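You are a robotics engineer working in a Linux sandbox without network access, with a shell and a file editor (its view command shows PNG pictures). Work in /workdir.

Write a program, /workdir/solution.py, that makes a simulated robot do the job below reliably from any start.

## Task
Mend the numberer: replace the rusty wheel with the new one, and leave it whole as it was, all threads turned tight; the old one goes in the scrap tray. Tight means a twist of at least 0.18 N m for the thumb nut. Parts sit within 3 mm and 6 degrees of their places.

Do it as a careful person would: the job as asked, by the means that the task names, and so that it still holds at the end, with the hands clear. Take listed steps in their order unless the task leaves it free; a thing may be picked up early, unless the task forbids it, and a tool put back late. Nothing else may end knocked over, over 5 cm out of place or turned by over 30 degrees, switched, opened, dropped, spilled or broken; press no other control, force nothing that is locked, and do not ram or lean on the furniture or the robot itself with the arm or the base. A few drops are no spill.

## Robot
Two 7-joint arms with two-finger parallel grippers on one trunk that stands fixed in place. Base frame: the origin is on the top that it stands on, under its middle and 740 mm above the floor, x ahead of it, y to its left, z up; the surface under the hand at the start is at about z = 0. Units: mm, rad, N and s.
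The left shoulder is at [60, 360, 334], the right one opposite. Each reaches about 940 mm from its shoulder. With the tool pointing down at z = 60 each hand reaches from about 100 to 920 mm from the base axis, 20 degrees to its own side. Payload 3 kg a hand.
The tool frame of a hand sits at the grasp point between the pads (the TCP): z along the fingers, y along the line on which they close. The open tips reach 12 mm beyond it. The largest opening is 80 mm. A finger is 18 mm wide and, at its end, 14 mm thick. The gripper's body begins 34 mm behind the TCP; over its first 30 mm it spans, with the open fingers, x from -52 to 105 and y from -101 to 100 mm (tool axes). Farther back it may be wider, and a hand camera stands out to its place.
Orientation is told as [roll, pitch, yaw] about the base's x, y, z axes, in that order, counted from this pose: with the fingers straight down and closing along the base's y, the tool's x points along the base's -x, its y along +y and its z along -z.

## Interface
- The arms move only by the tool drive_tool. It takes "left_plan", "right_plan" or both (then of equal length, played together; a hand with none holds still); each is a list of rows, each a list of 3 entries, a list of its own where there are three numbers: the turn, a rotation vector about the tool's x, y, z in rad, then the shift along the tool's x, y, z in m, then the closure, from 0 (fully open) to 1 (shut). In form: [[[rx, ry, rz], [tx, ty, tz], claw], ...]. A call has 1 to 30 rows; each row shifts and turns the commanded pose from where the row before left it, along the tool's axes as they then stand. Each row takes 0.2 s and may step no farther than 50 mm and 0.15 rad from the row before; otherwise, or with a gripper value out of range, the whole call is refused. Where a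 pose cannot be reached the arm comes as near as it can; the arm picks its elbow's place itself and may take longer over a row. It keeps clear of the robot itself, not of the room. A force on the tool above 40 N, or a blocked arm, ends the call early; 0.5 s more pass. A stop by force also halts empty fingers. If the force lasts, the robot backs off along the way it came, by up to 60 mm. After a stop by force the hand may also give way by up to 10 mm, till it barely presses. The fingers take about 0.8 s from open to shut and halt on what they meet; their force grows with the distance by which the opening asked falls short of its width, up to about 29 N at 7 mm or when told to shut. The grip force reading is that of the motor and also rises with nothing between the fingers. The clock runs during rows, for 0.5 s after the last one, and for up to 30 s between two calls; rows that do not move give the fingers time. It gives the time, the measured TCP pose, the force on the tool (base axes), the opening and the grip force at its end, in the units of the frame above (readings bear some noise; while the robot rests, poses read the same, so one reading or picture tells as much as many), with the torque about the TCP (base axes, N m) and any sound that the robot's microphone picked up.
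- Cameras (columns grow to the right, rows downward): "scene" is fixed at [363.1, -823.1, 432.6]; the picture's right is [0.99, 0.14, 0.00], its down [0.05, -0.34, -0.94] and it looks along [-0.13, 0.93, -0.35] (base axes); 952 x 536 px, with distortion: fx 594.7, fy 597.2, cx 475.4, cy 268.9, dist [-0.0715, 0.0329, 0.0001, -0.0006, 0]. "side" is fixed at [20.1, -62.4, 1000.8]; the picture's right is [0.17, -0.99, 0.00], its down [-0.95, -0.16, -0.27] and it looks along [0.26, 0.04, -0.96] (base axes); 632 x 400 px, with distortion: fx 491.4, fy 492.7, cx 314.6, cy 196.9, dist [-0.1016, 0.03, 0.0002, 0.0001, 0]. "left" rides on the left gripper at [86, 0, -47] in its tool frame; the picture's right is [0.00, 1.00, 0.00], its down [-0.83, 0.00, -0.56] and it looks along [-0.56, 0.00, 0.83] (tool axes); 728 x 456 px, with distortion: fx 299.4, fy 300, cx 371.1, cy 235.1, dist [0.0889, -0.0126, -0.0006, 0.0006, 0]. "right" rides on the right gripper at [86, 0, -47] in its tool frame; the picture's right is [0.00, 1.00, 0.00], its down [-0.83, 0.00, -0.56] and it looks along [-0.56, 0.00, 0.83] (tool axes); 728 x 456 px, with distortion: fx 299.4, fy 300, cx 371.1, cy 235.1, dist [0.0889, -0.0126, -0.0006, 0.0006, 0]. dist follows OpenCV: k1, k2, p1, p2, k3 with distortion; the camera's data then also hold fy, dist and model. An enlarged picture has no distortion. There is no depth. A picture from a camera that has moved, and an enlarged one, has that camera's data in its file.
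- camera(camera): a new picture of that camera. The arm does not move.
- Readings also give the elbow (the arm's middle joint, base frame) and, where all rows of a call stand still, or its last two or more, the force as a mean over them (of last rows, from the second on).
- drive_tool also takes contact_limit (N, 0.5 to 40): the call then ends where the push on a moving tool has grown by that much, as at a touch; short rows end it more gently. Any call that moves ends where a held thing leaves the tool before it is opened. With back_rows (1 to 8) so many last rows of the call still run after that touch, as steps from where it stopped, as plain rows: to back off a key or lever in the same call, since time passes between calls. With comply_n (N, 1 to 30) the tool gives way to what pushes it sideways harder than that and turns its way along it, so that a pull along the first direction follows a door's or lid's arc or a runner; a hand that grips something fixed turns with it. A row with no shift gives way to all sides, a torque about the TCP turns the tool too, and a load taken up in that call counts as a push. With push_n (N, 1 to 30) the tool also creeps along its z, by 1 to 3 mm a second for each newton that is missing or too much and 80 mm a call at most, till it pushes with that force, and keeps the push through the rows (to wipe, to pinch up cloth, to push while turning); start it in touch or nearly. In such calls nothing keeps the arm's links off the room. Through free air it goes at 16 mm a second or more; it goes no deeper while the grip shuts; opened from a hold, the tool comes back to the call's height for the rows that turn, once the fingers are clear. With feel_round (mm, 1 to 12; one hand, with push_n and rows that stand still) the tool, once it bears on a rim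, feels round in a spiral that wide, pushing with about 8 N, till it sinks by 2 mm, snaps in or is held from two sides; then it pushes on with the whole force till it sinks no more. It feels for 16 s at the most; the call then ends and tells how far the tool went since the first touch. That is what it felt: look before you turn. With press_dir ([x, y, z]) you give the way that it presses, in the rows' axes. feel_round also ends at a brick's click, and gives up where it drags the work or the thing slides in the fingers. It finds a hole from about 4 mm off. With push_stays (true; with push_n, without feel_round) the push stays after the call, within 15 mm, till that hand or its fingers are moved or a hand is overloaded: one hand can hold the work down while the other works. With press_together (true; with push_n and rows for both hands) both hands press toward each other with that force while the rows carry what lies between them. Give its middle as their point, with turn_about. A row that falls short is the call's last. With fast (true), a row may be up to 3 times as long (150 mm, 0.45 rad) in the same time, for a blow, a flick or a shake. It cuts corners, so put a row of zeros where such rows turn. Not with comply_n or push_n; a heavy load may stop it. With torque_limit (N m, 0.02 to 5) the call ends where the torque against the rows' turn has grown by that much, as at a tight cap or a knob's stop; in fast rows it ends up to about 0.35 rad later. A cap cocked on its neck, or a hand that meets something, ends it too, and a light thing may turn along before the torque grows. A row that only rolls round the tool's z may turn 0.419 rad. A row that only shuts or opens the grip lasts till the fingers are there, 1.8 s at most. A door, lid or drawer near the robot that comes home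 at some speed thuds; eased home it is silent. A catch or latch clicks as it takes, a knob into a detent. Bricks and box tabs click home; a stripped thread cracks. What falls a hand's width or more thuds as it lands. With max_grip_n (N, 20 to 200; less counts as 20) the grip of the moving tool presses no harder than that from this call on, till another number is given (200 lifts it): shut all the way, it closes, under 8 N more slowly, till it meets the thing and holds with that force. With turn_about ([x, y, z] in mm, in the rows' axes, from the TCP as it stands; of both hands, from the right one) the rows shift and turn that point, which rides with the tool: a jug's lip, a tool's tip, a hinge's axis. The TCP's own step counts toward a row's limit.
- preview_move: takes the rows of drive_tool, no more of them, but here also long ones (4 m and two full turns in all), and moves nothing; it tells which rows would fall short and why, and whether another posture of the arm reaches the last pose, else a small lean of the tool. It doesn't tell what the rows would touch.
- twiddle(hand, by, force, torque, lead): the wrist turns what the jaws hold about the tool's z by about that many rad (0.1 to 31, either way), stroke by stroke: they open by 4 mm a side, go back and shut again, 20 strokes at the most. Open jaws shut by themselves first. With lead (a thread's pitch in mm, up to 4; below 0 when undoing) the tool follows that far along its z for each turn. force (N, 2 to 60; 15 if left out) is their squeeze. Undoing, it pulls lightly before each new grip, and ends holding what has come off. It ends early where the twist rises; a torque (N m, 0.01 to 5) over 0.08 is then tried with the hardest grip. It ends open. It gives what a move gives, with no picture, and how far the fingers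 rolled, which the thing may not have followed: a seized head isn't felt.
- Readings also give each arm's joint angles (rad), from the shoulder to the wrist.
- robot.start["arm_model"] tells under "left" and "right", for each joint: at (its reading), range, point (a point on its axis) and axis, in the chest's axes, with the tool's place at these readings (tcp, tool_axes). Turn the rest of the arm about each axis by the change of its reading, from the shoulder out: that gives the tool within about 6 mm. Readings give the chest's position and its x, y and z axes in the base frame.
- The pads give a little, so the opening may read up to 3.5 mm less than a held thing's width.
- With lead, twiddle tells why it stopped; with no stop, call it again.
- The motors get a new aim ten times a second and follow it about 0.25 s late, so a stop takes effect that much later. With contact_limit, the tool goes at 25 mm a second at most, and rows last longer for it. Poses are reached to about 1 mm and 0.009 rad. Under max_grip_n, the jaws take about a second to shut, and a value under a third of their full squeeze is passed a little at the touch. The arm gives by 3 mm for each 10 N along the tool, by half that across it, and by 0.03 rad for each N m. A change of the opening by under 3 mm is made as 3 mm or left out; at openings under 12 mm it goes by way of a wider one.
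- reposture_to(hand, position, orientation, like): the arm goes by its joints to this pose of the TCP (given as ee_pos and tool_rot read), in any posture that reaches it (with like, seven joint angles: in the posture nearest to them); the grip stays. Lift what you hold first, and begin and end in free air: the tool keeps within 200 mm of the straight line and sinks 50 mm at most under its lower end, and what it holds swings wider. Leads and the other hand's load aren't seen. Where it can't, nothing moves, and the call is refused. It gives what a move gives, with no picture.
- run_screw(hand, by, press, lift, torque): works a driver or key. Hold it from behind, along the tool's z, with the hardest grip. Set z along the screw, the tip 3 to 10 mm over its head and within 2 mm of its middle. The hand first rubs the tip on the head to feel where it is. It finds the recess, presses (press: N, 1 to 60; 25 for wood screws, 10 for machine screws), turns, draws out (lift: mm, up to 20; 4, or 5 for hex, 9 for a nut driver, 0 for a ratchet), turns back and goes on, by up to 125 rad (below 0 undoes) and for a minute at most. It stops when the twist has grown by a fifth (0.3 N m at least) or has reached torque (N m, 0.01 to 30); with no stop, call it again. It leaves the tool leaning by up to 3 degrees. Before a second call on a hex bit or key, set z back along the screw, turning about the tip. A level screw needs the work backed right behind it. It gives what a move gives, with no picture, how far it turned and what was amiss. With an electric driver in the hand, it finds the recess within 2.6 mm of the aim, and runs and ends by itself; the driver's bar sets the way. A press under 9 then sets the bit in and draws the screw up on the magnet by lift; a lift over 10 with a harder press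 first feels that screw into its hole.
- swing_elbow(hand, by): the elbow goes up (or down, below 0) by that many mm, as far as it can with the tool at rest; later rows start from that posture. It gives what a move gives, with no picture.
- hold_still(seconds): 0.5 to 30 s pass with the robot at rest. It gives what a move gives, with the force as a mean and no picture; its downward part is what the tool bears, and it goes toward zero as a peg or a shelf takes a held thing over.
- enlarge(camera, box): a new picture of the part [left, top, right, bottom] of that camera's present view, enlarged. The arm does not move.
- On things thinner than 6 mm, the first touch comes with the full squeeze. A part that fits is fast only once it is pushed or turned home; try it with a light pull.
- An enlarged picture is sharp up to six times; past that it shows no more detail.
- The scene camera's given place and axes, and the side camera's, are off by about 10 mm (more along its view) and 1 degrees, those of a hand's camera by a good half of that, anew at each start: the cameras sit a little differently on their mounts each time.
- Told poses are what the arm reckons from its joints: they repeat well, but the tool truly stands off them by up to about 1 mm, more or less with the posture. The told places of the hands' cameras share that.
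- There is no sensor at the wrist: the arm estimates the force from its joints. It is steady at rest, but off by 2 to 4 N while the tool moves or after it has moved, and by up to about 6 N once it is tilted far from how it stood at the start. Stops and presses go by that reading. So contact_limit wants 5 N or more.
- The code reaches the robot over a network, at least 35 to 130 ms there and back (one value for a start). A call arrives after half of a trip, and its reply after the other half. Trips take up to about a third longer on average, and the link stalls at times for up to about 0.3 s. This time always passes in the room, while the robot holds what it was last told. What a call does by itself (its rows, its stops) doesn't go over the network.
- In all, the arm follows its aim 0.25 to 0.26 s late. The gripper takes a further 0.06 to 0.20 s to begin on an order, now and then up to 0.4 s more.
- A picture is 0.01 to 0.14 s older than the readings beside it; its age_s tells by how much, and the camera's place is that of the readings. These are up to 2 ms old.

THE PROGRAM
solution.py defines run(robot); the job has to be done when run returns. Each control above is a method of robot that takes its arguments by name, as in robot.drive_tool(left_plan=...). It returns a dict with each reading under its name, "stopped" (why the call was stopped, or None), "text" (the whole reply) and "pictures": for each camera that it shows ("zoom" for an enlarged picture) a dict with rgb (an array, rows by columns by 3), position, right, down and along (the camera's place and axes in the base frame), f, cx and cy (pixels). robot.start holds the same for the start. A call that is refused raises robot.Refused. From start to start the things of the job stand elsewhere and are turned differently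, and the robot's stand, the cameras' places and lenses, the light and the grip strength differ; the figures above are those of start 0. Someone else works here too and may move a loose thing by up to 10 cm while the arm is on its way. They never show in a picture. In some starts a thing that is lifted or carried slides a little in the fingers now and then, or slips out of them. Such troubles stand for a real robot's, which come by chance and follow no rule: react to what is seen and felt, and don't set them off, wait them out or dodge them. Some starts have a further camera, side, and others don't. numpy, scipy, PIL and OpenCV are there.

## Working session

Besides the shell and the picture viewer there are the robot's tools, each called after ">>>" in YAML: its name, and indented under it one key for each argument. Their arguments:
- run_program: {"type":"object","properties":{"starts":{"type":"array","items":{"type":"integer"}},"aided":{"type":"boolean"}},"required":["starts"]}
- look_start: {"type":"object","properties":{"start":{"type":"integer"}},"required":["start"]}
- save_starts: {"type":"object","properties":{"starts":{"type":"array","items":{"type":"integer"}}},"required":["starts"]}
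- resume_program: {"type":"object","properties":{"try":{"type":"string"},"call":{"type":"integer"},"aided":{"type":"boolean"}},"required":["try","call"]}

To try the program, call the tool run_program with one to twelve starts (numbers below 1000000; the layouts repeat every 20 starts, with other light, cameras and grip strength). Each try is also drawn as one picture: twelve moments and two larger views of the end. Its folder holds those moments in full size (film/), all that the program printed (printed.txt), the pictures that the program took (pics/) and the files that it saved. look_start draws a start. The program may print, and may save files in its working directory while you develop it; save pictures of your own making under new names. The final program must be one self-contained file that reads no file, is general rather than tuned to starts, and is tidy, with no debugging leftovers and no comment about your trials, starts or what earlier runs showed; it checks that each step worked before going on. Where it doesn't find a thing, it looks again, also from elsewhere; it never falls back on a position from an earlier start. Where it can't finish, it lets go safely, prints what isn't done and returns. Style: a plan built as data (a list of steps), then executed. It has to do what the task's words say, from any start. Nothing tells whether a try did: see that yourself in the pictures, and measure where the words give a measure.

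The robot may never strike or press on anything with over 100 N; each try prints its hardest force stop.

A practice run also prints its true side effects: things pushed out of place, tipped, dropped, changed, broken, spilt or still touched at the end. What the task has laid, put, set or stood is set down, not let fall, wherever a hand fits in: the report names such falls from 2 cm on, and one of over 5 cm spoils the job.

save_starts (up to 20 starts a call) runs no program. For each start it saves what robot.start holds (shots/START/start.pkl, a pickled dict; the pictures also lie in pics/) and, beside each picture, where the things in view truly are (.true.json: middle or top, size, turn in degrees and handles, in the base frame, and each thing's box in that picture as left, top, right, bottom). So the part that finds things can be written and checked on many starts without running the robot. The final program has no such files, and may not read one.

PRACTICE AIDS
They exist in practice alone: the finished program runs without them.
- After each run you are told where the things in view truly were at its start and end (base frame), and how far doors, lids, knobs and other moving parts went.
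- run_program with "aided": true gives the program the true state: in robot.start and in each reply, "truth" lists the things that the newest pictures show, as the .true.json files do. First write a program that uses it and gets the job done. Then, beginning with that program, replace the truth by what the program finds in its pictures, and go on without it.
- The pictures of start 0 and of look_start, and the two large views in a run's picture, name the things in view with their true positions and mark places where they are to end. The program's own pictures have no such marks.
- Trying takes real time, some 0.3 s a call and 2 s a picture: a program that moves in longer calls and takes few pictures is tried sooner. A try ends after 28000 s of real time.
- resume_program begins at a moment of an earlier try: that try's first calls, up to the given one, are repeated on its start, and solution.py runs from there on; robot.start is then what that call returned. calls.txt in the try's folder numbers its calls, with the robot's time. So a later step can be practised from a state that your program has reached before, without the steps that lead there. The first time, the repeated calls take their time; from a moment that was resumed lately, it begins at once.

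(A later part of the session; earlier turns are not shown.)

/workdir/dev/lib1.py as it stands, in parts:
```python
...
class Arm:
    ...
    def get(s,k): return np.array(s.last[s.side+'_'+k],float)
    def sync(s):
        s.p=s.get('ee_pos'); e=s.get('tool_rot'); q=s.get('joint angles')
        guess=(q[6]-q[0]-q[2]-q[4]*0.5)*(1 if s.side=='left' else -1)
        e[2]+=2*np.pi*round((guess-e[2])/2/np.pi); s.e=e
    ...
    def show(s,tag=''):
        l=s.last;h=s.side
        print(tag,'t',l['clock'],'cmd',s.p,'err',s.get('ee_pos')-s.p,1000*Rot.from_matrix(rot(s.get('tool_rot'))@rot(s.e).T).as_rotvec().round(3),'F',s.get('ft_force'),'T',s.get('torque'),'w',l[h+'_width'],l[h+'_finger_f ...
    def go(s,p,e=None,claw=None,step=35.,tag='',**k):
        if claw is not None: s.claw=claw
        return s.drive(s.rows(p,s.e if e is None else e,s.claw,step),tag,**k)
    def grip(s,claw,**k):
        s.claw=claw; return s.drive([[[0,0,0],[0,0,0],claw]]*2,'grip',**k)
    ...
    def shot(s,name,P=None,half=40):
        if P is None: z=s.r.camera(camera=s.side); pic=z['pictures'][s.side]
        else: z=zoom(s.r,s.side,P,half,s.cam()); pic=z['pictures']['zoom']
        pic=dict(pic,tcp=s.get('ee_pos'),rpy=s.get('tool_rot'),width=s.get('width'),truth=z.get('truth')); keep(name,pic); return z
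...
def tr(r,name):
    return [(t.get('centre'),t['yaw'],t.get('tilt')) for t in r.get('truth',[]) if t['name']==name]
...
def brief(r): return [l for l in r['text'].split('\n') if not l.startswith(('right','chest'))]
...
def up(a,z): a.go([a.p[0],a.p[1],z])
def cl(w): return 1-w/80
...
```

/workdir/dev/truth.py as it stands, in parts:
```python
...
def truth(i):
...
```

```bash
cd /workdir && cat dev/ba.py dev/ba2.py dev/kin.py dev/truth.py dev/mont.py
```

```text
import pickle,numpy as np,cv2,glob,sys
from scipy.spatial.transform import Rotation as Rot
from scipy.optimize import least_squares
from scipy.ndimage import map_coordinates, gaussian_filter
np.set_printoptions(precision=2,suppress=True,linewidth=200)
def cam(p,m):
    A=np.array([p['right'],p['down'],p['along']]).T
    return p['position']+A@m[:3], A@Rot.from_rotvec(m[3:6]/1000).as_matrix()
def proj(p,m,P):
    c,A=cam(p,m); d=(P-c)@A; f=p['f']*(1+(m[6]/1000 if len(m)>6 else 0))
    return np.stack([p['cx']+f*d[...,0]/d[...,2],p['cy']+f*d[...,1]/d[...,2]],-1)
def circle(r,z,n=60,c=(0,0)):
    a=np.arange(n)*2*np.pi/n
    return np.c_[c[0]+r*np.cos(a),c[1]+r*np.sin(a),np.full(n,z)],np.c_[-np.sin(a),np.cos(a),np.zeros(n)]
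def poly(V,n=8,closed=True):
    P=[];T=[]
    V=np.array(V,float)
    for a,b in zip(V,np.roll(V,-1,0) if closed else V[1:]):
        t=np.linspace(.12,.88,n)[:,None]; P.append(a+(b-a)*t); T.append(np.tile((b-a)/np.linalg.norm(b-a),(n,1)))
    return np.vstack(P),np.vstack(T)
def deca(ap,z):
    a=np.radians(np.arange(10)*36.); r=ap/np.cos(np.pi/10)
    return poly(np.c_[r*np.cos(a),r*np.sin(a),np.full(10,z)])
def place(PT,pos,yaw):
    R=Rot.from_euler('z',yaw,degrees=True).as_matrix(); return PT[0]@R.T+pos,PT[1]@R.T
def cat(*L): return np.vstack([l[0] for l in L]),np.vstack([l[1] for l in L])
def search(p,m,P,T,rad):
    if 'g' not in p: p['g']=cv2.GaussianBlur(p['rgb'].astype(np.float32),(0,0),1.)
    uv=proj(p,m,P); t=proj(p,m,P+.1*T)-uv; t/=np.linalg.norm(t,axis=1)[:,None]; n=np.c_[t[:,1],-t[:,0]]
    s=np.arange(-rad-1,rad+2.); Q=uv[:,None,None]+s[None,:,None,None]*n[:,None,None]+np.array([-2,0,2.])[None,None,:,None]*t[:,None,None]
    I=np.stack([map_coordinates(p['g'][...,c],[Q[...,1],Q[...,0]],order=1,mode='nearest') for c in range(3)],-1).mean(2)
    G=np.linalg.norm(I[:,2:]-I[:,:-2],axis=-1)
    k=np.clip((G*np.exp(-.5*(s[1:-1]/rad*1.2)**2)).argmax(1),1,G.shape[1]-2); i=np.arange(len(k))
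    a,b,c=G[i,k-1],G[i,k],G[i,k+1]; d=np.clip(.5*(a-c)/np.minimum(a-2*b+c,-1e-6),-1,1)
    ok=(b>=a)&(b>=c)&(b>8)&(uv[:,0]>3)&(uv[:,1]>3)&(uv[:,0]<724)&(uv[:,1]<449)
    return uv+(s[1:-1][k]+d)[:,None]*n,n,ok
def solve(pics,model,x,rads,prior,sig=2.):
    x=np.array(x,float); x00=x.copy()
    for rad in rads:
        obs=[search(p,*model(x,i),rad) for i,p in enumerate(pics)]
        def f(z):
            out=[]
            for i,p in enumerate(pics):
                m,P,T=model(z,i); q,n,ok=obs[i]; out.append((((proj(p,m,P)-q)*n).sum(1))[ok])
            return np.concatenate(out)
        r0=f(x); J=np.array([(f(x+np.eye(len(x))[k]*1e-3)-r0)/1e-3 for k in range(len(x))]).T
        d=np.zeros(len(x))
        for it in range(8):
            r=r0+J@d; w=1/(1+(r/max(.7,rad/4))**2)/sig**2
            H=J.T@(J*w[:,None])+np.diag(1/prior**2)
            d=np.linalg.solve(H,-J.T@(w*r0)-(x-x00)/prior**2)
        x+=d
    print('n',len(r),'med',np.median(abs(r)),'sd',np.sqrt(np.diag(np.linalg.inv(H)))[:16])
    return x
def draw(p,m,P,name=None):
    im=p['rgb'][...,::-1].copy()
    for u in proj(p,m,P): cv2.circle(im,(int(u[0]*8),int(u[1]*8)),8,(0,255,0),-1,cv2.LINE_AA,3)
    if name: cv2.imwrite(name,im)
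    return im
import sys; sys.path.insert(0,'/workdir/dev')
from ba import *
R='/workdir/runs/006_start0/'
W=[pickle.load(open(R+'w%d.pkl'%k,'rb')) for k in range(7,12)]
C=[pickle.load(open(R+'c%d.pkl'%k,'rb')) for k in range(7)]
pics=W+C
def facing(PT,pos,yaw,p,sign):
    P,T=place(PT,pos,yaw); n=np.c_[T[:,1],-T[:,0],0*T[:,0]]; v=p['position']-P; v/=np.linalg.norm(v,axis=1)[:,None]
    return sign*(n*v).sum(1)>0.1
def model(x,i):
    m=x[:7]; o=x[27+3*i:30+3*i]; p=pics[i]
    if i<5:
        ap,zt,ro,ri,yaw,zb=x[10:16]
        P,T=deca(ap,zt); k=facing(deca(22.5,9),[285,45,0],158,p,-1); P2,T2=deca(ap,zb); k2=facing(deca(22.5,9),[285,45,0],158,p,1)
        return (m,*place(cat(circle(ro,12),circle(ri,12),(P[k],T[k])),x[7:10]+o,yaw))
    y=x[16:27]; x0,x1,hw,z,px,pr,nz,nr=y[3:11]
    return (m,*place(cat(poly([[x0,-hw,z],[x1,-hw,z],[x1,hw,z],[x0,hw,z]],20),circle(nr,nz,30)),np.r_[y[:2],0]+o,y[2]))
for fs in (.01,30):
    x=np.r_[3.5,0,-7,7.5,-5,0,0, 285,45,0, 22.5,9,11,6.3,158,1, 285,-75,0,-18,60,15,100,44,4.5,117,4,np.zeros(36)]
    pr=np.r_[5,5,5,9,9,9,fs, 1,1,.3, 5,5,5,5,10,5, np.full(11,5),np.full(36,.3)]
    x=solve(pics,model,x,[24,20,20,14,14,10,8,6,4,3,3],pr); print(x[:7],x[7:10],x[10:16],x[16:27]);print(x[27:])
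    if fs<1:
        np.save('/workdir/dev/mount0.npy',x[:7])
        for i,p in enumerate(pics): m,P,T=model(x,i); draw(p,m,P,'/workdir/dev/d%d.png'%i)
import numpy as np, pickle
from scipy.spatial.transform import Rotation as Rot
from scipy.optimize import least_squares
S=pickle.load(open('/workdir/shots/0/start.pkl','rb'))
R0=np.diag([-1.,1,-1])
def ori(yaw,lean): return Rot.from_euler('xyz',[0,lean,yaw]).as_matrix()@R0
def fk(side,q):
    m=S['arm_model'][side]; R=np.eye(3); t=np.zeros(3); pts=[]
    for i in range(7):
        p=np.array(m['point'][i]); pts.append(R@p+t+[0,0,334])
        a=np.array(m['axis'][i]); a/=np.linalg.norm(a)
        Q=Rot.from_rotvec(a*(q[i]-m['at'][i])).as_matrix()
        t=R@(p-Q@p)+t; R=R@Q
    return R@np.array(m['tcp'])+t+[0,0,334], R@np.array(m['tool_axes']).T, pts
def ik(side,p,R,q0):
    lo,hi=np.array(S['arm_model'][side]['range']).T
    def f(q):
        P,Q,pts=fk(side,q)
        return np.r_[P-p,200*Rot.from_matrix(R.T@Q).as_rotvec(),0.3*q[2]]
    r=least_squares(f,np.clip(q0,lo+1e-3,hi-1e-3),bounds=(lo,hi))
    return r.x,np.linalg.norm(r.fun[:6]),np.minimum(r.x-lo,hi-r.x)
if __name__=='__main__':
    np.set_printoptions(precision=2,suppress=True,linewidth=200)
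    for side in ('right','left'):
      for P in ([285,-75],[385,-25],[235,25]):
        for yaw in (-54,-18,18,54,126,162,198,234):
            best=None
            for q7 in (-2.5,0,1.5):
                q0=np.array([.9,0,0,2.5,0,.7,q7])
                out=[ik(side,np.array(P+[z]),ori(np.radians(yaw),.63),q0) for z in (69,150)]
                s=sum(o[1] for o in out)-min(o[2].min() for o in out)
                if best is None or s<best[0]: best=(s,out)
            o=best[1]
            print(side,P,yaw,'err %.1f %.1f'%(o[0][1],o[1][1]),'margin %.2f j%d'%(min(x[2].min() for x in o),o[0][2].argmin()+1),o[0][0])
import json,glob
def truth(i):
    d={}
    for f in sorted(glob.glob(f'/workdir/shots/{i}/pics/*.true.json')):
        for o in json.load(open(f))['things']:
            c=o.get('centre') or o.get('top')
            n=o['name']
            if n=='wheel': n='new' if c[2]<10 else 'wheel%d'%c[2]
            d[n]=(c,o['yaw'])
    return d
import sys
from PIL import Image
out,cols,w=sys.argv[1],int(sys.argv[2]),int(sys.argv[3]); fs=sys.argv[4:]
rot=0
if fs[0]=='rot': rot=180; fs=fs[1:]
ims=[Image.open(f).convert('RGB').rotate(rot) for f in fs]
ims=[i.resize((w,int(i.height*w/i.width)),Image.LANCZOS) for i in ims]
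h=max(i.height for i in ims)
W=Image.new('RGB',(cols*w,h*((len(ims)+cols-1)//cols)))
for k,i in enumerate(ims): W.paste(i,(k%cols*w,k//cols*h))
W.save(out)
```

```bash
cd /workdir && cat dev/lib1.py > solution.py && cat >> solution.py <<'EOF'
def run(robot):
    a=Arm(robot,'left'); S=np.array([285,-75,0.])
    a.go(S+[0,0,133]); r=a.go(S+[0,0,122],step=3,contact_limit=6,tag='ins'); print('   bottom z',a.get('ee_pos')[2]-17,tr(r,'thumb nut'))
    for i in range(5):
        t=a.last['clock']
        r=a.last=robot.twiddle(hand='left',by=31,force=20,torque=.3,lead=1.25); a.sync(); a.show('tw %.0f'%(r['clock']-t)); print(brief(r)[:3],[ (k,v) for k,v in r.items() if not k.startswith(('left_','right','chest','truth','text','pictures'))]); print(tr(robot.camera(camera='left'),'thumb nut'))
        if r['stopped']: break
    print(r['text'])
    a.claw=cl(44)
    a.grip(1.)
    for k in range(3):
        r=a.go(a.p,a.e+[0,0,-.1],torque_limit=.4,tag='tq'); print(r['text'])
    a.grip(cl(44)); up(a,160); a.shot('end',S+[0,0,110],40)
EOF
cat runs/010_start0/calls.txt | tail -20
```

```text
158 444.0 s enlarge
159 446.9 s drive_tool
160 448.2 s drive_tool
161 449.4 s drive_tool
162 450.9 s drive_tool
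163 452.3 s drive_tool
164 456.9 s drive_tool
165 457.0 s enlarge
166 457.8 s drive_tool
167 459.3 s drive_tool
168 460.1 s drive_tool
169 460.9 s drive_tool
170 462.4 s drive_tool
171 463.2 s drive_tool
172 464.0 s drive_tool
173 465.5 s drive_tool
174 466.3 s drive_tool
175 467.1 s drive_tool
176 468.4 s drive_tool
177 469.2 s drive_tool
```

>>> resume_program:
  try: "runs/010_start0"
  call: 177
  aided: true

```text
start 0: the program ran to its end; ended at 636 s after 15 calls; force stops 0; side effects: none; picture: runs/011_start0/film.png
truly, at the start (base frame, mm): wheel middle [285.0, -75.0, 36.0], turned -90.0 degrees; wheel middle [285.0, -75.0, 48.0], turned -90.0 degrees; wheel middle [285.0, 45.0, 6.0], turned 158.0 degrees; wheel middle [285.0, -75.0, 72.0], turned -90.0 degrees; wheel middle [285.0, -75.0, 84.0], turned -90.0 degrees; brass bridge middle [306.0, -75.0, 96.0], turned -90.0 degrees; thumb nut middle [285.0, -75.0, 108.0], turned -90.0 degrees; rusty wheel middle [285.0, -75.0, 60.0], turned -90.0 degrees; scrap tray top [368.0, 188.0, 4.0], turned -61.0 degrees; numberer leaflet middle [553.0, -175.0, 133.0], turned -91.0 degrees; scrap tray middle [368.0, 188.0, 16.0], turned -61.0 degrees
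truly, at the end (base frame, mm): wheel middle [285.0, -75.0, 36.0], turned -90.0 degrees; wheel middle [285.0, -75.0, 48.0], turned -90.0 degrees; wheel middle [285.0, 45.0, 6.0], turned 158.0 degrees; wheel middle [285.0, -75.0, 72.0], turned -90.0 degrees; wheel middle [285.0, -75.0, 84.0], turned -90.0 degrees; brass bridge middle [306.0, -75.0, 96.0], turned -90.0 degrees; thumb nut middle [285.0, -75.0, 108.0], turned 145.0 degrees; rusty wheel middle [285.0, -76.0, 60.0], turned -90.0 degrees; scrap tray top [368.0, 188.0, 4.0], turned -61.0 degrees; numberer leaflet middle [553.0, -175.0, 133.0], turned -91.0 degrees; scrap tray middle [368.0, 188.0, 16.0], turned -61.0 degrees
ue grew by the amount asked; the commanded pose is now the measured one
tq t 633.1 cmd [284.7 -75.1 118.9] err [0.2 0.1 0. ] [-0. -0. 70.] F [-1.1  4.2  4.6] T [-0.48 -0.11 -0.02] w 28.0 28.9 stopped in row 1 (left hand): the torque grew by the amount asked; the 
clock: 633.1
left_ee_pos: [284.9, -75.0, 118.9]
left_tool_rot: [0.004, 0.002, -2.969]
left_ft_force: [-1.1, 4.2, 4.6]
left_torque: [-0.48, -0.11, -0.02]
left_width: 28.0
left_finger_force: 28.9
left_joint angles: [0.202, 0.333, 0.841, 2.417, -0.489, 0.548, -1.527]
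left_elbow: [200.0, 269.0, 614.8]
right_ee_pos: [379.0, -450.2, 480.3]
right_tool_rot: [-0.002, -0.002, -0.002]
right_ft_force: [0.9, -0.7, -0.2]
right_torque: [0.23, 0.24, 0.11]
right_width: 80.0
right_finger_force: 0.1
right_joint angles: [0.703, -0.953, -0.599, 2.309, -0.482, 1.677, 0.272]
right_elbow: [-76.0, -537.0, 573.1]
left joints allow a turn about the tool's z of: [2.443, -3.84]
chest position: [-0.1, 0.0, 333.9]
chest axes: [[1.0, 0.0, 0.0], [0.0, 1.0, 0.0], [0.0, 0.0, 1.0]]
stops so far: 4, the hardest at 50 N
stopped in row 1 (left hand): the torque grew by the amount asked; the commanded pose is now the measured one
tq t 634.1 cmd [284.9 -75.  118.9] err [-0.1  0.   0. ] [ 2.  0. 81.] F [ 2.1 -1.2  2.4] T [-0.13  0.05 -0.12] w 28.0 29.1 stopped in row 1 (left hand): the torque grew by the amount asked; the 
clock: 634.1
left_ee_pos: [284.8, -75.0, 118.9]
left_tool_rot: [0.002, 0.002, -2.988]
left_ft_force: [2.1, -1.2, 2.4]
left_torque: [-0.13, 0.05, -0.12]
left_width: 28.0
left_finger_force: 29.1
left_joint angles: [0.199, 0.335, 0.845, 2.416, -0.49, 0.55, -1.546]
left_elbow: [201.1, 269.1, 614.1]
right_ee_pos: [379.0, -450.2, 480.3]
right_tool_rot: [-0.002, -0.002, -0.002]
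right_ft_force: [0.6, -0.8, -0.2]
right_torque: [0.26, 0.21, 0.11]
right_width: 80.0
right_finger_force: 0.0
right_joint angles: [0.703, -0.953, -0.599, 2.309, -0.482, 1.677, 0.272]
right_elbow: [-76.0, -537.0, 573.1]
left joints allow a turn about the tool's z of: [2.443, -3.84]
chest position: [-0.1, 0.0, 333.9]
chest axes: [[1.0, 0.0, 0.0], [0.0, 1.0, 0.0], [0.0, 0.0, 1.0]]
stops so far: 4, the hardest at 50 N
stopped in row 1 (left hand): the torque grew by the amount asked; the commanded pose is now the measured one
grip t 635.3 cmd [284.8 -75.  118.9] err [0. 0. 0.] [-0.  2.  0.] F [1.5 1.7 2.8] T [-0.24  0.06  0.05] w 44.0 0.1  
 t 636.2 cmd [284.8 -75.  160. ] err [ 0.3  0.1 -0.1] [-2. -0.  2.] F [0.5 1.6 1.8] T [-0.19 -0.08  0.02] w 44.0 0.1
```

```bash
cd /workdir && head -60 runs/011_start0/printed.txt | cut -c1-700; ls runs/011_start0
```

```text
 t 470.0 cmd [285. -75. 133.] err [ 0.7 -0.5  0.1] [0. 0. 2.] F [-0.3  1.5  0.8] T [-0.19 -0.05 -0.1 ] w 28.0 29.0  
ins t 471.5 cmd [285. -75. 122.] err [ 0.3 -0.4  4.1] [0. 0. 2.] F [-0.1  1.6  1.9] T [-0.05  0.02  0.09] w 28.0 28.6 stopped in row 4 (left hand): the force on the tool changed by as much 
   bottom z 109.1 [([285.0, -75.0, 116.0], 175.0, 0)]
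tw 62 t 533.2 cmd [285.  -74.7 121.8] err [0. 0. 0.] [ 0.  0. -0.] F [0.5 1.2 2.1] T [-0.36  0.06  0.07] w 44.4 0.0  
['clock: 533.2', 'left_ee_pos: [285.0, -74.7, 121.8]', 'left_tool_rot: [-0.009, -0.003, 1.201]'] [('stopped', None), ('clock', 533.2), ('stops so far', '4, the hardest at 50 N'), ('fingers rolled', 17.279), ('strokes', 7)]
[([285.0, -75.0, 113.0], -96.0, 0)]
tw 61 t 594.4 cmd [284.7 -74.9 119.9] err [0. 0. 0.] [0. 0. 0.] F [0.1 1.9 0.8] T [-0.23  0.02 -0.03] w 44.4 0.1  
['clock: 594.4', 'left_ee_pos: [284.7, -74.9, 119.9]', 'left_tool_rot: [-0.014, 0.007, 1.175]'] [('stopped', None), ('clock', 594.4), ('stops so far', '4, the hardest at 50 N'), ('fingers rolled', 15.708), ('strokes', 6)]
[([285.0, -75.0, 109.0], 82.0, 0)]
tw 35 t 629.7 cmd [285.1 -75.  118.9] err [0. 0. 0.] [0. 0. 0.] F [-0.1  2.5  1.4] T [-0.38 -0.15 -0.07] w 44.4 0.1 the twist at the wrist rose to the torque asked for 
['clock: 629.7', 'left_ee_pos: [285.1, -75.0, 118.9]', 'left_tool_rot: [0.005, 0.001, -2.915]'] [('stopped', 'the twist at the wrist rose to the torque asked for'), ('clock', 629.7), ('stops so far', '4, the hardest at 50 N'), ('fingers rolled', 4.992), ('strokes', 4)]
[([285.0, -75.0, 108.0], 151.0, 0)]
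clock: 629.7
left_ee_pos: [285.1, -75.0, 118.9]
left_tool_rot: [0.005, 0.001, -2.915]
left_ft_force: [-0.1, 2.5, 1.4]
left_mean force: [-0.14, 2.42, 1.46]
left_torque: [-0.38, -0.15, -0.07]
left_width: 44.4
left_finger_force: 0.1
left_joint angles: [0.211, 0.33, 0.833, 2.419, -0.482, 0.543, -1.478]
left_elbow: [198.1, 268.1, 615.1]
right_ee_pos: [379.0, -450.2, 480.3]
right_tool_rot: [-0.002, -0.002, -0.002]
right_ft_force: [0.7, -0.8, -0.2]
right_mean force: [0.74, -0.74, -0.2]
right_torque: [0.26, 0.24, 0.1]
right_width: 80.0
right_finger_force: 0.0
right_joint angles: [0.703, -0.953, -0.599, 2.309, -0.482, 1.677, 0.272]
right_elbow: [-76.0, -537.0, 573.1]
chest position: [-0.1, 0.0, 333.9]
chest axes: [[1.0, 0.0, 0.0], [0.0, 1.0, 0.0], [0.0, 0.0, 1.0]]
stops so far: 4, the hardest at 50 N
fingers rolled: 4.992
strokes: 4
stopped: the twist at the wrist rose to the torque asked for
grip t 631.2 cmd [285.1 -75.  118.9] err [0. 0. 0.] [-0. -0.  2.] F [-0.9  6.1  5.4] T [-0.53 -0.02  0.07] w 28.0 29.1  
tq t 632.2 cmd [285.1 -75.  118.9] err [-0.4 -0.1  0. ] [ 1. -1. 76.] F [-1.   2.3  0.9] T [-0.28  0.29 -0.45] w 28.0 29.1 stopped in row 1 (left hand): the torque grew by the amount asked; the 
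clock: 632.2
left_ee_pos: [284.7, -75.1, 118.9]
left_tool_rot: [0.004, 0.002, -2.939]
left_ft_force: [-1.0, 2.3, 0.9]
left_torque: [-0.28, 0.29, -0.45]
left_width: 28.0
left_finger_force: 29.1
left_joint angles: [0.208, 0.332, 0.836, 2.417, -0.485, 0.546, -1.499]
left_elbow: [199.0, 268.1, 615.0]
right_ee_pos: [379.0, -450.2, 480.3]
right_tool_rot: [-0.002, -0.002, -0.002]
right_ft_force: [0.7, -0.8, -0.2]
right_torque: [0.25, 0.22, 0.13]
right_width: 80.0
right_finger_force: 0.0
right_joint angles: [0.703, -0.953, -0.599, 2.309, -0.482, 1.677, 0.272]
right_elbow: [-76.0, -537.0, 573.1]
left joints allow a turn about the tool's z of: [2.443, -3.84]
chest position: [-0.1, 0.0, 333.9]
chest axes: [[1.0, 0.0, 0.0], [0.0, 1.0, 0.0], [0.0, 0.0, 1.0]]
stops so far: 4, the hardest at 50 N
calls.txt
end.pkl
end.png
film
film.png
pics
printed.txt
solution.py
```

View /workdir/runs/011_start0/film.png

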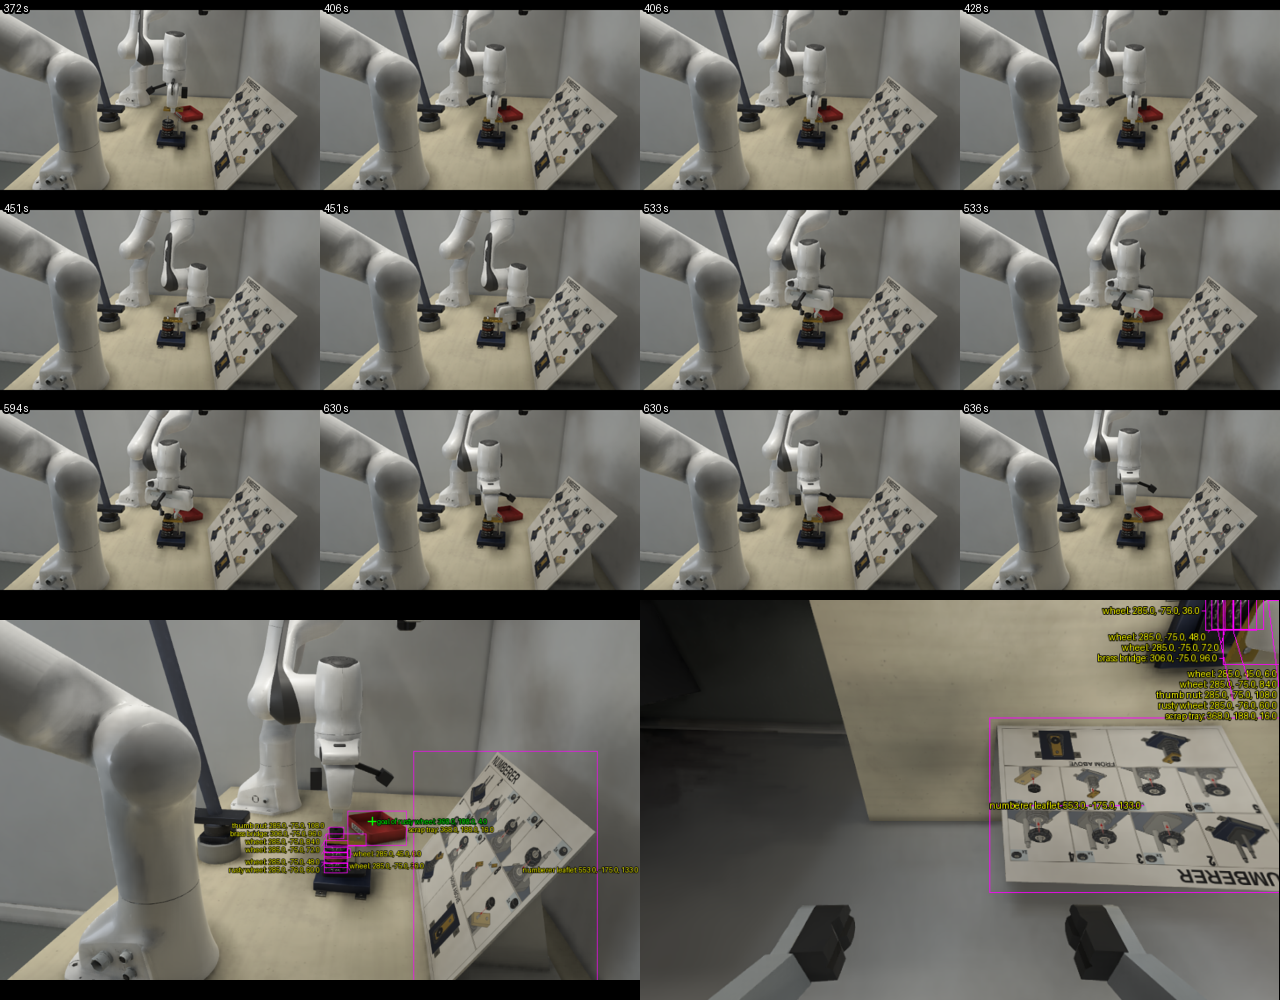

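```bash
cd /workdir && cat runs/011_start0/calls.txt | tail -16; cat dev/lib1.py > solution.py && cat >> solution.py <<'EOF'
def run(robot):
    a=Arm(robot,'left'); S=np.array([285,-75,0.])
    for tq in (.1,.2,.3,.3,.4,.5,.65):
        t=a.last['clock']
        r=a.last=robot.twiddle(hand='left',by=10,force=20,torque=tq,lead=1.25); a.sync(); a.show('tw %.2f %.0fs'%(tq,r['clock']-t)); print([ (k,v) for k,v in r.items() if not k.startswith(('left_','right','chest','truth','text','pictures'))]); print(tr(robot.camera(camera='left'),'thumb nut'))
    a.claw=cl(44)
    a.grip(1.)
    e=a.e.copy()
    for k in list(range(1,5))+[3,2,1,0]:
        a.go(a.p,e+[0,0,-.012*k],tag='tq'); r=a.last=robot.hold_still(seconds=.5); a.show('   still')
    print(tr(robot.camera(camera='left'),'thumb nut'))
    a.grip(cl(44)); up(a,160)
EOF
```

```text
177 469.2 s drive_tool
178 470.0 s drive_tool
179 471.5 s drive_tool
180 533.2 s twiddle
181 533.3 s camera
182 594.4 s twiddle
183 594.5 s camera
184 629.7 s twiddle
185 629.8 s camera
186 631.2 s drive_tool
187 632.2 s drive_tool
188 633.1 s drive_tool
189 634.1 s drive_tool
190 635.3 s drive_tool
191 636.2 s drive_tool
192 636.4 s enlarge
```

>>> resume_program:
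  try: "runs/011_start0"
  call: 183
  aided: true

```text
start 0: the program ran to its end; ended at 826 s after 34 calls; force stops 0; side effects: none; picture: runs/012_start0/film.png
truly, at the start (base frame, mm): wheel middle [285.0, -75.0, 36.0], turned -90.0 degrees; wheel middle [285.0, -75.0, 48.0], turned -90.0 degrees; wheel middle [285.0, 45.0, 6.0], turned 158.0 degrees; wheel middle [285.0, -75.0, 72.0], turned -90.0 degrees; wheel middle [285.0, -75.0, 84.0], turned -90.0 degrees; brass bridge middle [306.0, -75.0, 96.0], turned -90.0 degrees; thumb nut middle [285.0, -75.0, 108.0], turned -90.0 degrees; rusty wheel middle [285.0, -75.0, 60.0], turned -90.0 degrees; scrap tray top [368.0, 188.0, 4.0], turned -61.0 degrees; numberer leaflet middle [553.0, -175.0, 133.0], turned -91.0 degrees; scrap tray middle [368.0, 188.0, 16.0], turned -61.0 degrees
truly, at the end (base frame, mm): wheel middle [285.0, -75.0, 36.0], turned -90.0 degrees; wheel middle [285.0, -75.0, 48.0], turned -90.0 degrees; wheel middle [285.0, 45.0, 6.0], turned 158.0 degrees; wheel middle [285.0, -75.0, 72.0], turned -90.0 degrees; wheel middle [285.0, -75.0, 84.0], turned -90.0 degrees; brass bridge middle [306.0, -75.0, 96.0], turned -90.0 degrees; thumb nut middle [285.0, -75.0, 108.0], turned 145.0 degrees; rusty wheel middle [285.0, -76.0, 60.0], turned -90.0 degrees; scrap tray top [368.0, 188.0, 4.0], turned -61.0 degrees; numberer leaflet middle [553.0, -175.0, 133.0], turned -91.0 degrees; scrap tray middle [368.0, 188.0, 16.0], turned -61.0 degrees
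 N m'), ('clock', 807.1), ('stops so far', '4, the hardest at 50 N'), ('fingers rolled', 5.917), ('strokes', 7)]
[([285.0, -75.0, 108.0], 144.0, 0)]
grip t 808.4 cmd [285.1 -72.9 126.5] err [0. 0. 0.] [0. 0. 0.] F [0.4 1.6 1.4] T [-0.13  0.12  0.09] w 28.4 29.4  
tq t 809.2 cmd [285.1 -72.9 126.5] err [0. 0. 0.] [-0. -0. 11.] F [0.7 0.8 1.2] T [-0.15  0.03  0.45] w 28.4 29.5  
   still t 810.3 cmd [285.1 -72.9 126.5] err [0. 0. 0.] [ 0. -0.  7.] F [0.  1.6 1.3] T [-0.16 -0.01  0.26] w 28.4 29.2  
tq t 811.1 cmd [285.1 -72.9 126.5] err [0.  0.1 0. ] [-0. -2. 10.] F [0.2 2.5 2. ] T [-0.12  0.18  0.38] w 28.4 28.6  
   still t 812.2 cmd [285.1 -72.9 126.5] err [0.  0.1 0. ] [-0. -2.  7.] F [0.  2.7 1.7] T [-0.16 -0.05  0.23] w 28.4 28.9  
tq t 813.0 cmd [285.1 -72.9 126.5] err [0.1 0.1 0. ] [-0. -2.  8.] F [0.6 1.9 1.4] T [-0.16  0.03  0.31] w 28.4 29.2  
   still t 814.1 cmd [285.1 -72.9 126.5] err [0.1 0.1 0. ] [-0. -2.  7.] F [0.  3.5 3.5] T [-0.18  0.29  0.1 ] w 28.4 28.8  
tq t 814.9 cmd [285.1 -72.9 126.5] err [0.1 0.2 0. ] [-0. -3.  8.] F [-0.5  2.   2.1] T [-0.19 -0.04  0.15] w 28.4 28.5  
   still t 816.0 cmd [285.1 -72.9 126.5] err [0.1 0.2 0. ] [-1. -4.  5.] F [0.7 0.8 1.4] T [-0.17 -0.06  0.21] w 28.4 28.8  
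tq t 816.8 cmd [285.1 -72.9 126.5] err [0.1 0.2 0. ] [-1. -2. -6.] F [0.2 1.4 1.4] T [-0.22 -0.24 -0.24] w 28.4 28.8  
   still t 817.9 cmd [285.1 -72.9 126.5] err [0.1 0.2 0. ] [-1. -2. -2.] F [-0.2  1.7  1.6] T [-0.22 -0.1  -0.26] w 28.4 28.3  
tq t 818.7 cmd [285.1 -72.9 126.5] err [0.1 0.2 0. ] [-2. -2. -5.] F [0.3 1.8 1.7] T [-0.22  0.25 -0.3 ] w 28.4 29.1  
   still t 819.8 cmd [285.1 -72.9 126.5] err [0.1 0.2 0. ] [-2. -2. -2.] F [0.8 0.9 1.1] T [-0.19  0.06 -0.07] w 28.4 29.3  
tq t 820.6 cmd [285.1 -72.9 126.5] err [0.  0.1 0. ] [-3. -2. -5.] F [-0.8  2.1  2.5] T [-0.23  0.12 -0.32] w 28.4 28.8  
   still t 821.7 cmd [285.1 -72.9 126.5] err [0.  0.1 0. ] [-3. -2.  0.] F [-0.1  1.1  1. ] T [-0.23  0.13 -0.09] w 28.4 28.7  
tq t 822.5 cmd [285.1 -72.9 126.5] err [0.  0.1 0. ] [-3. -2. -8.] F [0.4 1.5 1.2] T [-0.22  0.2  -0.18] w 28.4 29.3  
   still t 823.6 cmd [285.1 -72.9 126.5] err [0.  0.1 0. ] [-3. -2. -5.] F [0.8 1.1 0.8] T [-0.23  0.   -0.07] w 28.4 29.2  
[([285.0, -75.0, 108.0], 145.0, 0)]
grip t 824.9 cmd [285.1 -72.9 126.5] err [0.  0.1 0. ] [-3. -2.  6.] F [0.  1.7 0.9] T [-0.22  0.02  0.03] w 44.4 0.0  
 t 825.7 cmd [285.1 -72.9 160. ] err [-0.1  0.   0.1] [-5. -1.  4.] F [-1.3  1.9  1.7] T [-0.22 -0.08  0.01] w 44.4 0.1
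```

```bash
cd /workdir && cat runs/012_start0/printed.txt | cut -c1-300
```

```text
tw 0.10 35s t 629.7 cmd [284.6 -75.2 118.6] err [0. 0. 0.] [0. 0. 0.] F [0.2 2.4 1.8] T [-0.15 -0.06 -0.05] w 44.4 0.1 the twist at the wrist rose to the torque asked for 
[('stopped', 'the twist at the wrist rose to the torque asked for'), ('clock', 629.7), ('stops so far', '4, the hardest at 50 N'), ('fingers rolled', 4.555), ('strokes', 4)]
[([285.0, -75.0, 108.0], 168.0, 0)]
tw 0.20 12s t 642.0 cmd [284.7 -75.1 118.5] err [0. 0. 0.] [0. 0. 0.] F [-0.4  0.8  0.1] T [-0.13 -0.19 -0.03] w 44.4 0.1 the twist at the wrist rose to the torque asked for 
[('stopped', 'the twist at the wrist rose to the torque asked for'), ('clock', 642.0), ('stops so far', '4, the hardest at 50 N'), ('fingers rolled', 0.035), ('strokes', 2)]
[([285.0, -75.0, 108.0], 161.0, 0)]
tw 0.30 13s t 654.7 cmd [284.8 -75.1 118.3] err [0. 0. 0.] [0. 0. 0.] F [-0.7  0.3  2.5] T [-0.11 -0.03  0.07] w 44.4 0.0 the twist at the wrist rose to the torque asked for 
[('stopped', 'the twist at the wrist rose to the torque asked for'), ('clock', 654.7), ('stops so far', '4, the hardest at 50 N'), ('fingers rolled', 0.017), ('strokes', 2)]
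[([285.0, -75.0, 108.0], 153.0, 0)]
tw 0.30 27s t 681.8 cmd [285.6 -74.4 119.5] err [0. 0. 0.] [0. 0. 0.] F [-0.2  1.5  1.2] T [-0.11 -0.12  0.19] w 43.6 0.1 the twist at the wrist rose to the torque asked for 
[('stopped', 'the twist at the wrist rose to the torque asked for'), ('clock', 681.8), ('stops so far', '4, the hardest at 50 N'), ('fingers rolled', 2.339), ('strokes', 4)]
[([285.0, -75.0, 108.0], 150.0, 0)]
tw 0.40 29s t 710.9 cmd [285.1 -75.  121.3] err [0. 0. 0.] [0. 0. 0.] F [-0.6  1.1  1.4] T [-0.23  0.06 -0.05] w 44.8 0.2 the twist at the wrist rose to the torque asked for 
[('stopped', 'the twist at the wrist rose to the torque asked for'), ('clock', 710.9), ('stops so far', '4, the hardest at 50 N'), ('fingers rolled', 2.688), ('strokes', 4)]
[([285.0, -75.0, 108.0], 149.0, 0)]
tw 0.50 43s t 753.8 cmd [285.2 -75.  125.8] err [0. 0. 0.] [0. 0. 0.] F [-0.2  0.5  1.9] T [-0.1   0.06  0.18] w 44.8 0.0  
[('stopped', None), ('clock', 753.8), ('stops so far', '4, the hardest at 50 N'), ('fingers rolled', 10.001), ('strokes', 5)]
[([285.0, -75.0, 108.0], 145.0, 0)]
tw 0.65 53s t 807.1 cmd [285.1 -72.9 126.5] err [0. 0. 0.] [0. 0. 0.] F [0.7 1.5 1.3] T [-0.15  0.18  0.15] w 44.4 0.0 it turns too hard, or the strokes slip, at about 0.53 N m 
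[('stopped', 'it turns too hard, or the strokes slip, at about 0.53 N m'), ('clock', 807.1), ('stops so far', '4, the hardest at 50 N'), ('fingers rolled', 5.917), ('strokes', 7)]
[([285.0, -75.0, 108.0], 144.0, 0)]
grip t 808.4 cmd [285.1 -72.9 126.5] err [0. 0. 0.] [0. 0. 0.] F [0.4 1.6 1.4] T [-0.13  0.12  0.09] w 28.4 29.4  
tq t 809.2 cmd [285.1 -72.9 126.5] err [0. 0. 0.] [-0. -0. 11.] F [0.7 0.8 1.2] T [-0.15  0.03  0.45] w 28.4 29.5  
   still t 810.3 cmd [285.1 -72.9 126.5] err [0. 0. 0.] [ 0. -0.  7.] F [0.  1.6 1.3] T [-0.16 -0.01  0.26] w 28.4 29.2  
tq t 811.1 cmd [285.1 -72.9 126.5] err [0.  0.1 0. ] [-0. -2. 10.] F [0.2 2.5 2. ] T [-0.12  0.18  0.38] w 28.4 28.6  
   still t 812.2 cmd [285.1 -72.9 126.5] err [0.  0.1 0. ] [-0. -2.  7.] F [0.  2.7 1.7] T [-0.16 -0.05  0.23] w 28.4 28.9  
tq t 813.0 cmd [285.1 -72.9 126.5] err [0.1 0.1 0. ] [-0. -2.  8.] F [0.6 1.9 1.4] T [-0.16  0.03  0.31] w 28.4 29.2  
   still t 814.1 cmd [285.1 -72.9 126.5] err [0.1 0.1 0. ] [-0. -2.  7.] F [0.  3.5 3.5] T [-0.18  0.29  0.1 ] w 28.4 28.8  
tq t 814.9 cmd [285.1 -72.9 126.5] err [0.1 0.2 0. ] [-0. -3.  8.] F [-0.5  2.   2.1] T [-0.19 -0.04  0.15] w 28.4 28.5  
   still t 816.0 cmd [285.1 -72.9 126.5] err [0.1 0.2 0. ] [-1. -4.  5.] F [0.7 0.8 1.4] T [-0.17 -0.06  0.21] w 28.4 28.8  
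tq t 816.8 cmd [285.1 -72.9 126.5] err [0.1 0.2 0. ] [-1. -2. -6.] F [0.2 1.4 1.4] T [-0.22 -0.24 -0.24] w 28.4 28.8  
   still t 817.9 cmd [285.1 -72.9 126.5] err [0.1 0.2 0. ] [-1. -2. -2.] F [-0.2  1.7  1.6] T [-0.22 -0.1  -0.26] w 28.4 28.3  
tq t 818.7 cmd [285.1 -72.9 126.5] err [0.1 0.2 0. ] [-2. -2. -5.] F [0.3 1.8 1.7] T [-0.22  0.25 -0.3 ] w 28.4 29.1  
   still t 819.8 cmd [285.1 -72.9 126.5] err [0.1 0.2 0. ] [-2. -2. -2.] F [0.8 0.9 1.1] T [-0.19  0.06 -0.07] w 28.4 29.3  
tq t 820.6 cmd [285.1 -72.9 126.5] err [0.  0.1 0. ] [-3. -2. -5.] F [-0.8  2.1  2.5] T [-0.23  0.12 -0.32] w 28.4 28.8  
   still t 821.7 cmd [285.1 -72.9 126.5] err [0.  0.1 0. ] [-3. -2.  0.] F [-0.1  1.1  1. ] T [-0.23  0.13 -0.09] w 28.4 28.7  
tq t 822.5 cmd [285.1 -72.9 126.5] err [0.  0.1 0. ] [-3. -2. -8.] F [0.4 1.5 1.2] T [-0.22  0.2  -0.18] w 28.4 29.3  
   still t 823.6 cmd [285.1 -72.9 126.5] err [0.  0.1 0. ] [-3. -2. -5.] F [0.8 1.1 0.8] T [-0.23  0.   -0.07] w 28.4 29.2  
[([285.0, -75.0, 108.0], 145.0, 0)]
grip t 824.9 cmd [285.1 -72.9 126.5] err [0.  0.1 0. ] [-3. -2.  6.] F [0.  1.7 0.9] T [-0.22  0.02  0.03] w 44.4 0.0  
 t 825.7 cmd [285.1 -72.9 160. ] err [-0.1  0.   0.1] [-5. -1.  4.] F [-1.3  1.9  1.7] T [-0.22 -0.08  0.01] w 44.4 0.1  
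```

```bash
cd /workdir && python3 dev/mont.py dev/m.png 3 520 runs/006_start0/s0.png runs/006_start0/c0.png runs/006_start0/c3.png runs/006_start0/w7.png runs/006_start0/w9.png runs/007_start0/nut_in.png "runs/007_start0/thumb nut_park.png" runs/007_start0/br_pre.png runs/007_start0/br_in.png runs/007_start0/w0_pre.png runs/007_start0/w2_in.png runs/007_start0/bare.png; cd dev; python3 -c "
from truth import *
for i in range(20):
    d=truth(i); print(i,[(k[:9],[int(x) for x in v[0][:2]],int(v[1])) for k,v in d.items() if k in('rusty wheel','new','scrap tray','numberer leaflet')])
"
```

```text
0 [('new', [285, 45], 158), ('rusty whe', [285, -75], -90), ('scrap tra', [368, 188], -61), ('numberer ', [553, -175], -91)]
1 [('new', [179, -102], -23), ('rusty whe', [335, -75], -90), ('scrap tra', [398, 217], -128), ('numberer ', [615, 9], -91)]
2 [('new', [289, -205], -162), ('rusty whe', [335, -75], -90), ('scrap tra', [234, 200], -118), ('numberer ', [577, 29], -80)]
3 [('new', [500, -72], 62), ('rusty whe', [385, -75], -90), ('scrap tra', [469, 200], -92), ('numberer ', [659, -55], -94)]
4 [('new', [159, -87], -33), ('rusty whe', [335, -75], -90), ('scrap tra', [253, 229], -118), ('numberer ', [585, -65], -81)]
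5 [('new', [229, -129], 16), ('rusty whe', [385, -75], -90), ('scrap tra', [486, 193], -53), ('numberer ', [660, -145], -93)]
6 [('new', [256, -203], 120), ('rusty whe', [335, -75], -90), ('scrap tra', [266, 165], -107), ('numberer ', [576, -57], -79)]
7 [('new', [270, -228], 45), ('rusty whe', [335, -75], -90), ('scrap tra', [217, 212], -87), ('numberer ', [571, -116], -95)]
8 [('new', [298, -181], 133), ('rusty whe', [285, -75], -90), ('scrap tra', [247, 258], -93), ('numberer ', [569, -19], -88)]
9 [('new', [420, -253], 101), ('rusty whe', [385, -75], -90), ('scrap tra', [307, 196], -72), ('numberer ', [635, -61], -83)]
10 [('new', [199, -150], 82), ('rusty whe', [335, -75], -90), ('scrap tra', [336, 218], -122), ('numberer ', [589, -114], -101)]
11 [('new', [274, -277], 91), ('rusty whe', [385, -25], -90), ('scrap tra', [351, 306], -90), ('numberer ', [582, 97], -93)]
12 [('new', [150, -210], 15), ('rusty whe', [285, -25], -90), ('scrap tra', [413, 299], -102), ('numberer ', [511, -110], -77)]
13 [('new', [438, -213], -62), ('rusty whe', [385, -75], -90), ('scrap tra', [369, 265], -69), ('numberer ', [608, -125], -88)]
14 [('new', [271, -181], 59), ('rusty whe', [385, -25], -90), ('scrap tra', [330, 210], -85), ('numberer ', [638, -17], -100)]
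15 [('new', [288, -171], -156), ('rusty whe', [385, -25], -90), ('scrap tra', [323, 166], -105), ('numberer ', [658, -46], -96)]
16 [('new', [367, -228], -72), ('rusty whe', [385, -25], -90), ('scrap tra', [373, 234], -108), ('numberer ', [653, 42], -90)]
17 [('new', [258, -230], 126), ('rusty whe', [385, -25], -90), ('scrap tra', [308, 239], -121), ('numberer ', [638, -47], -98)]
18 [('new', [392, -203], -26), ('rusty whe', [385, -75], -90), ('scrap tra', [281, 212], -64), ('numberer ', [654, -184], -97)]
19 [('new', [214, -82], -38), ('rusty whe', [235, 25], -90), ('scrap tra', [295, 358], -56), ('numberer ', [462, -71], -97)]
```

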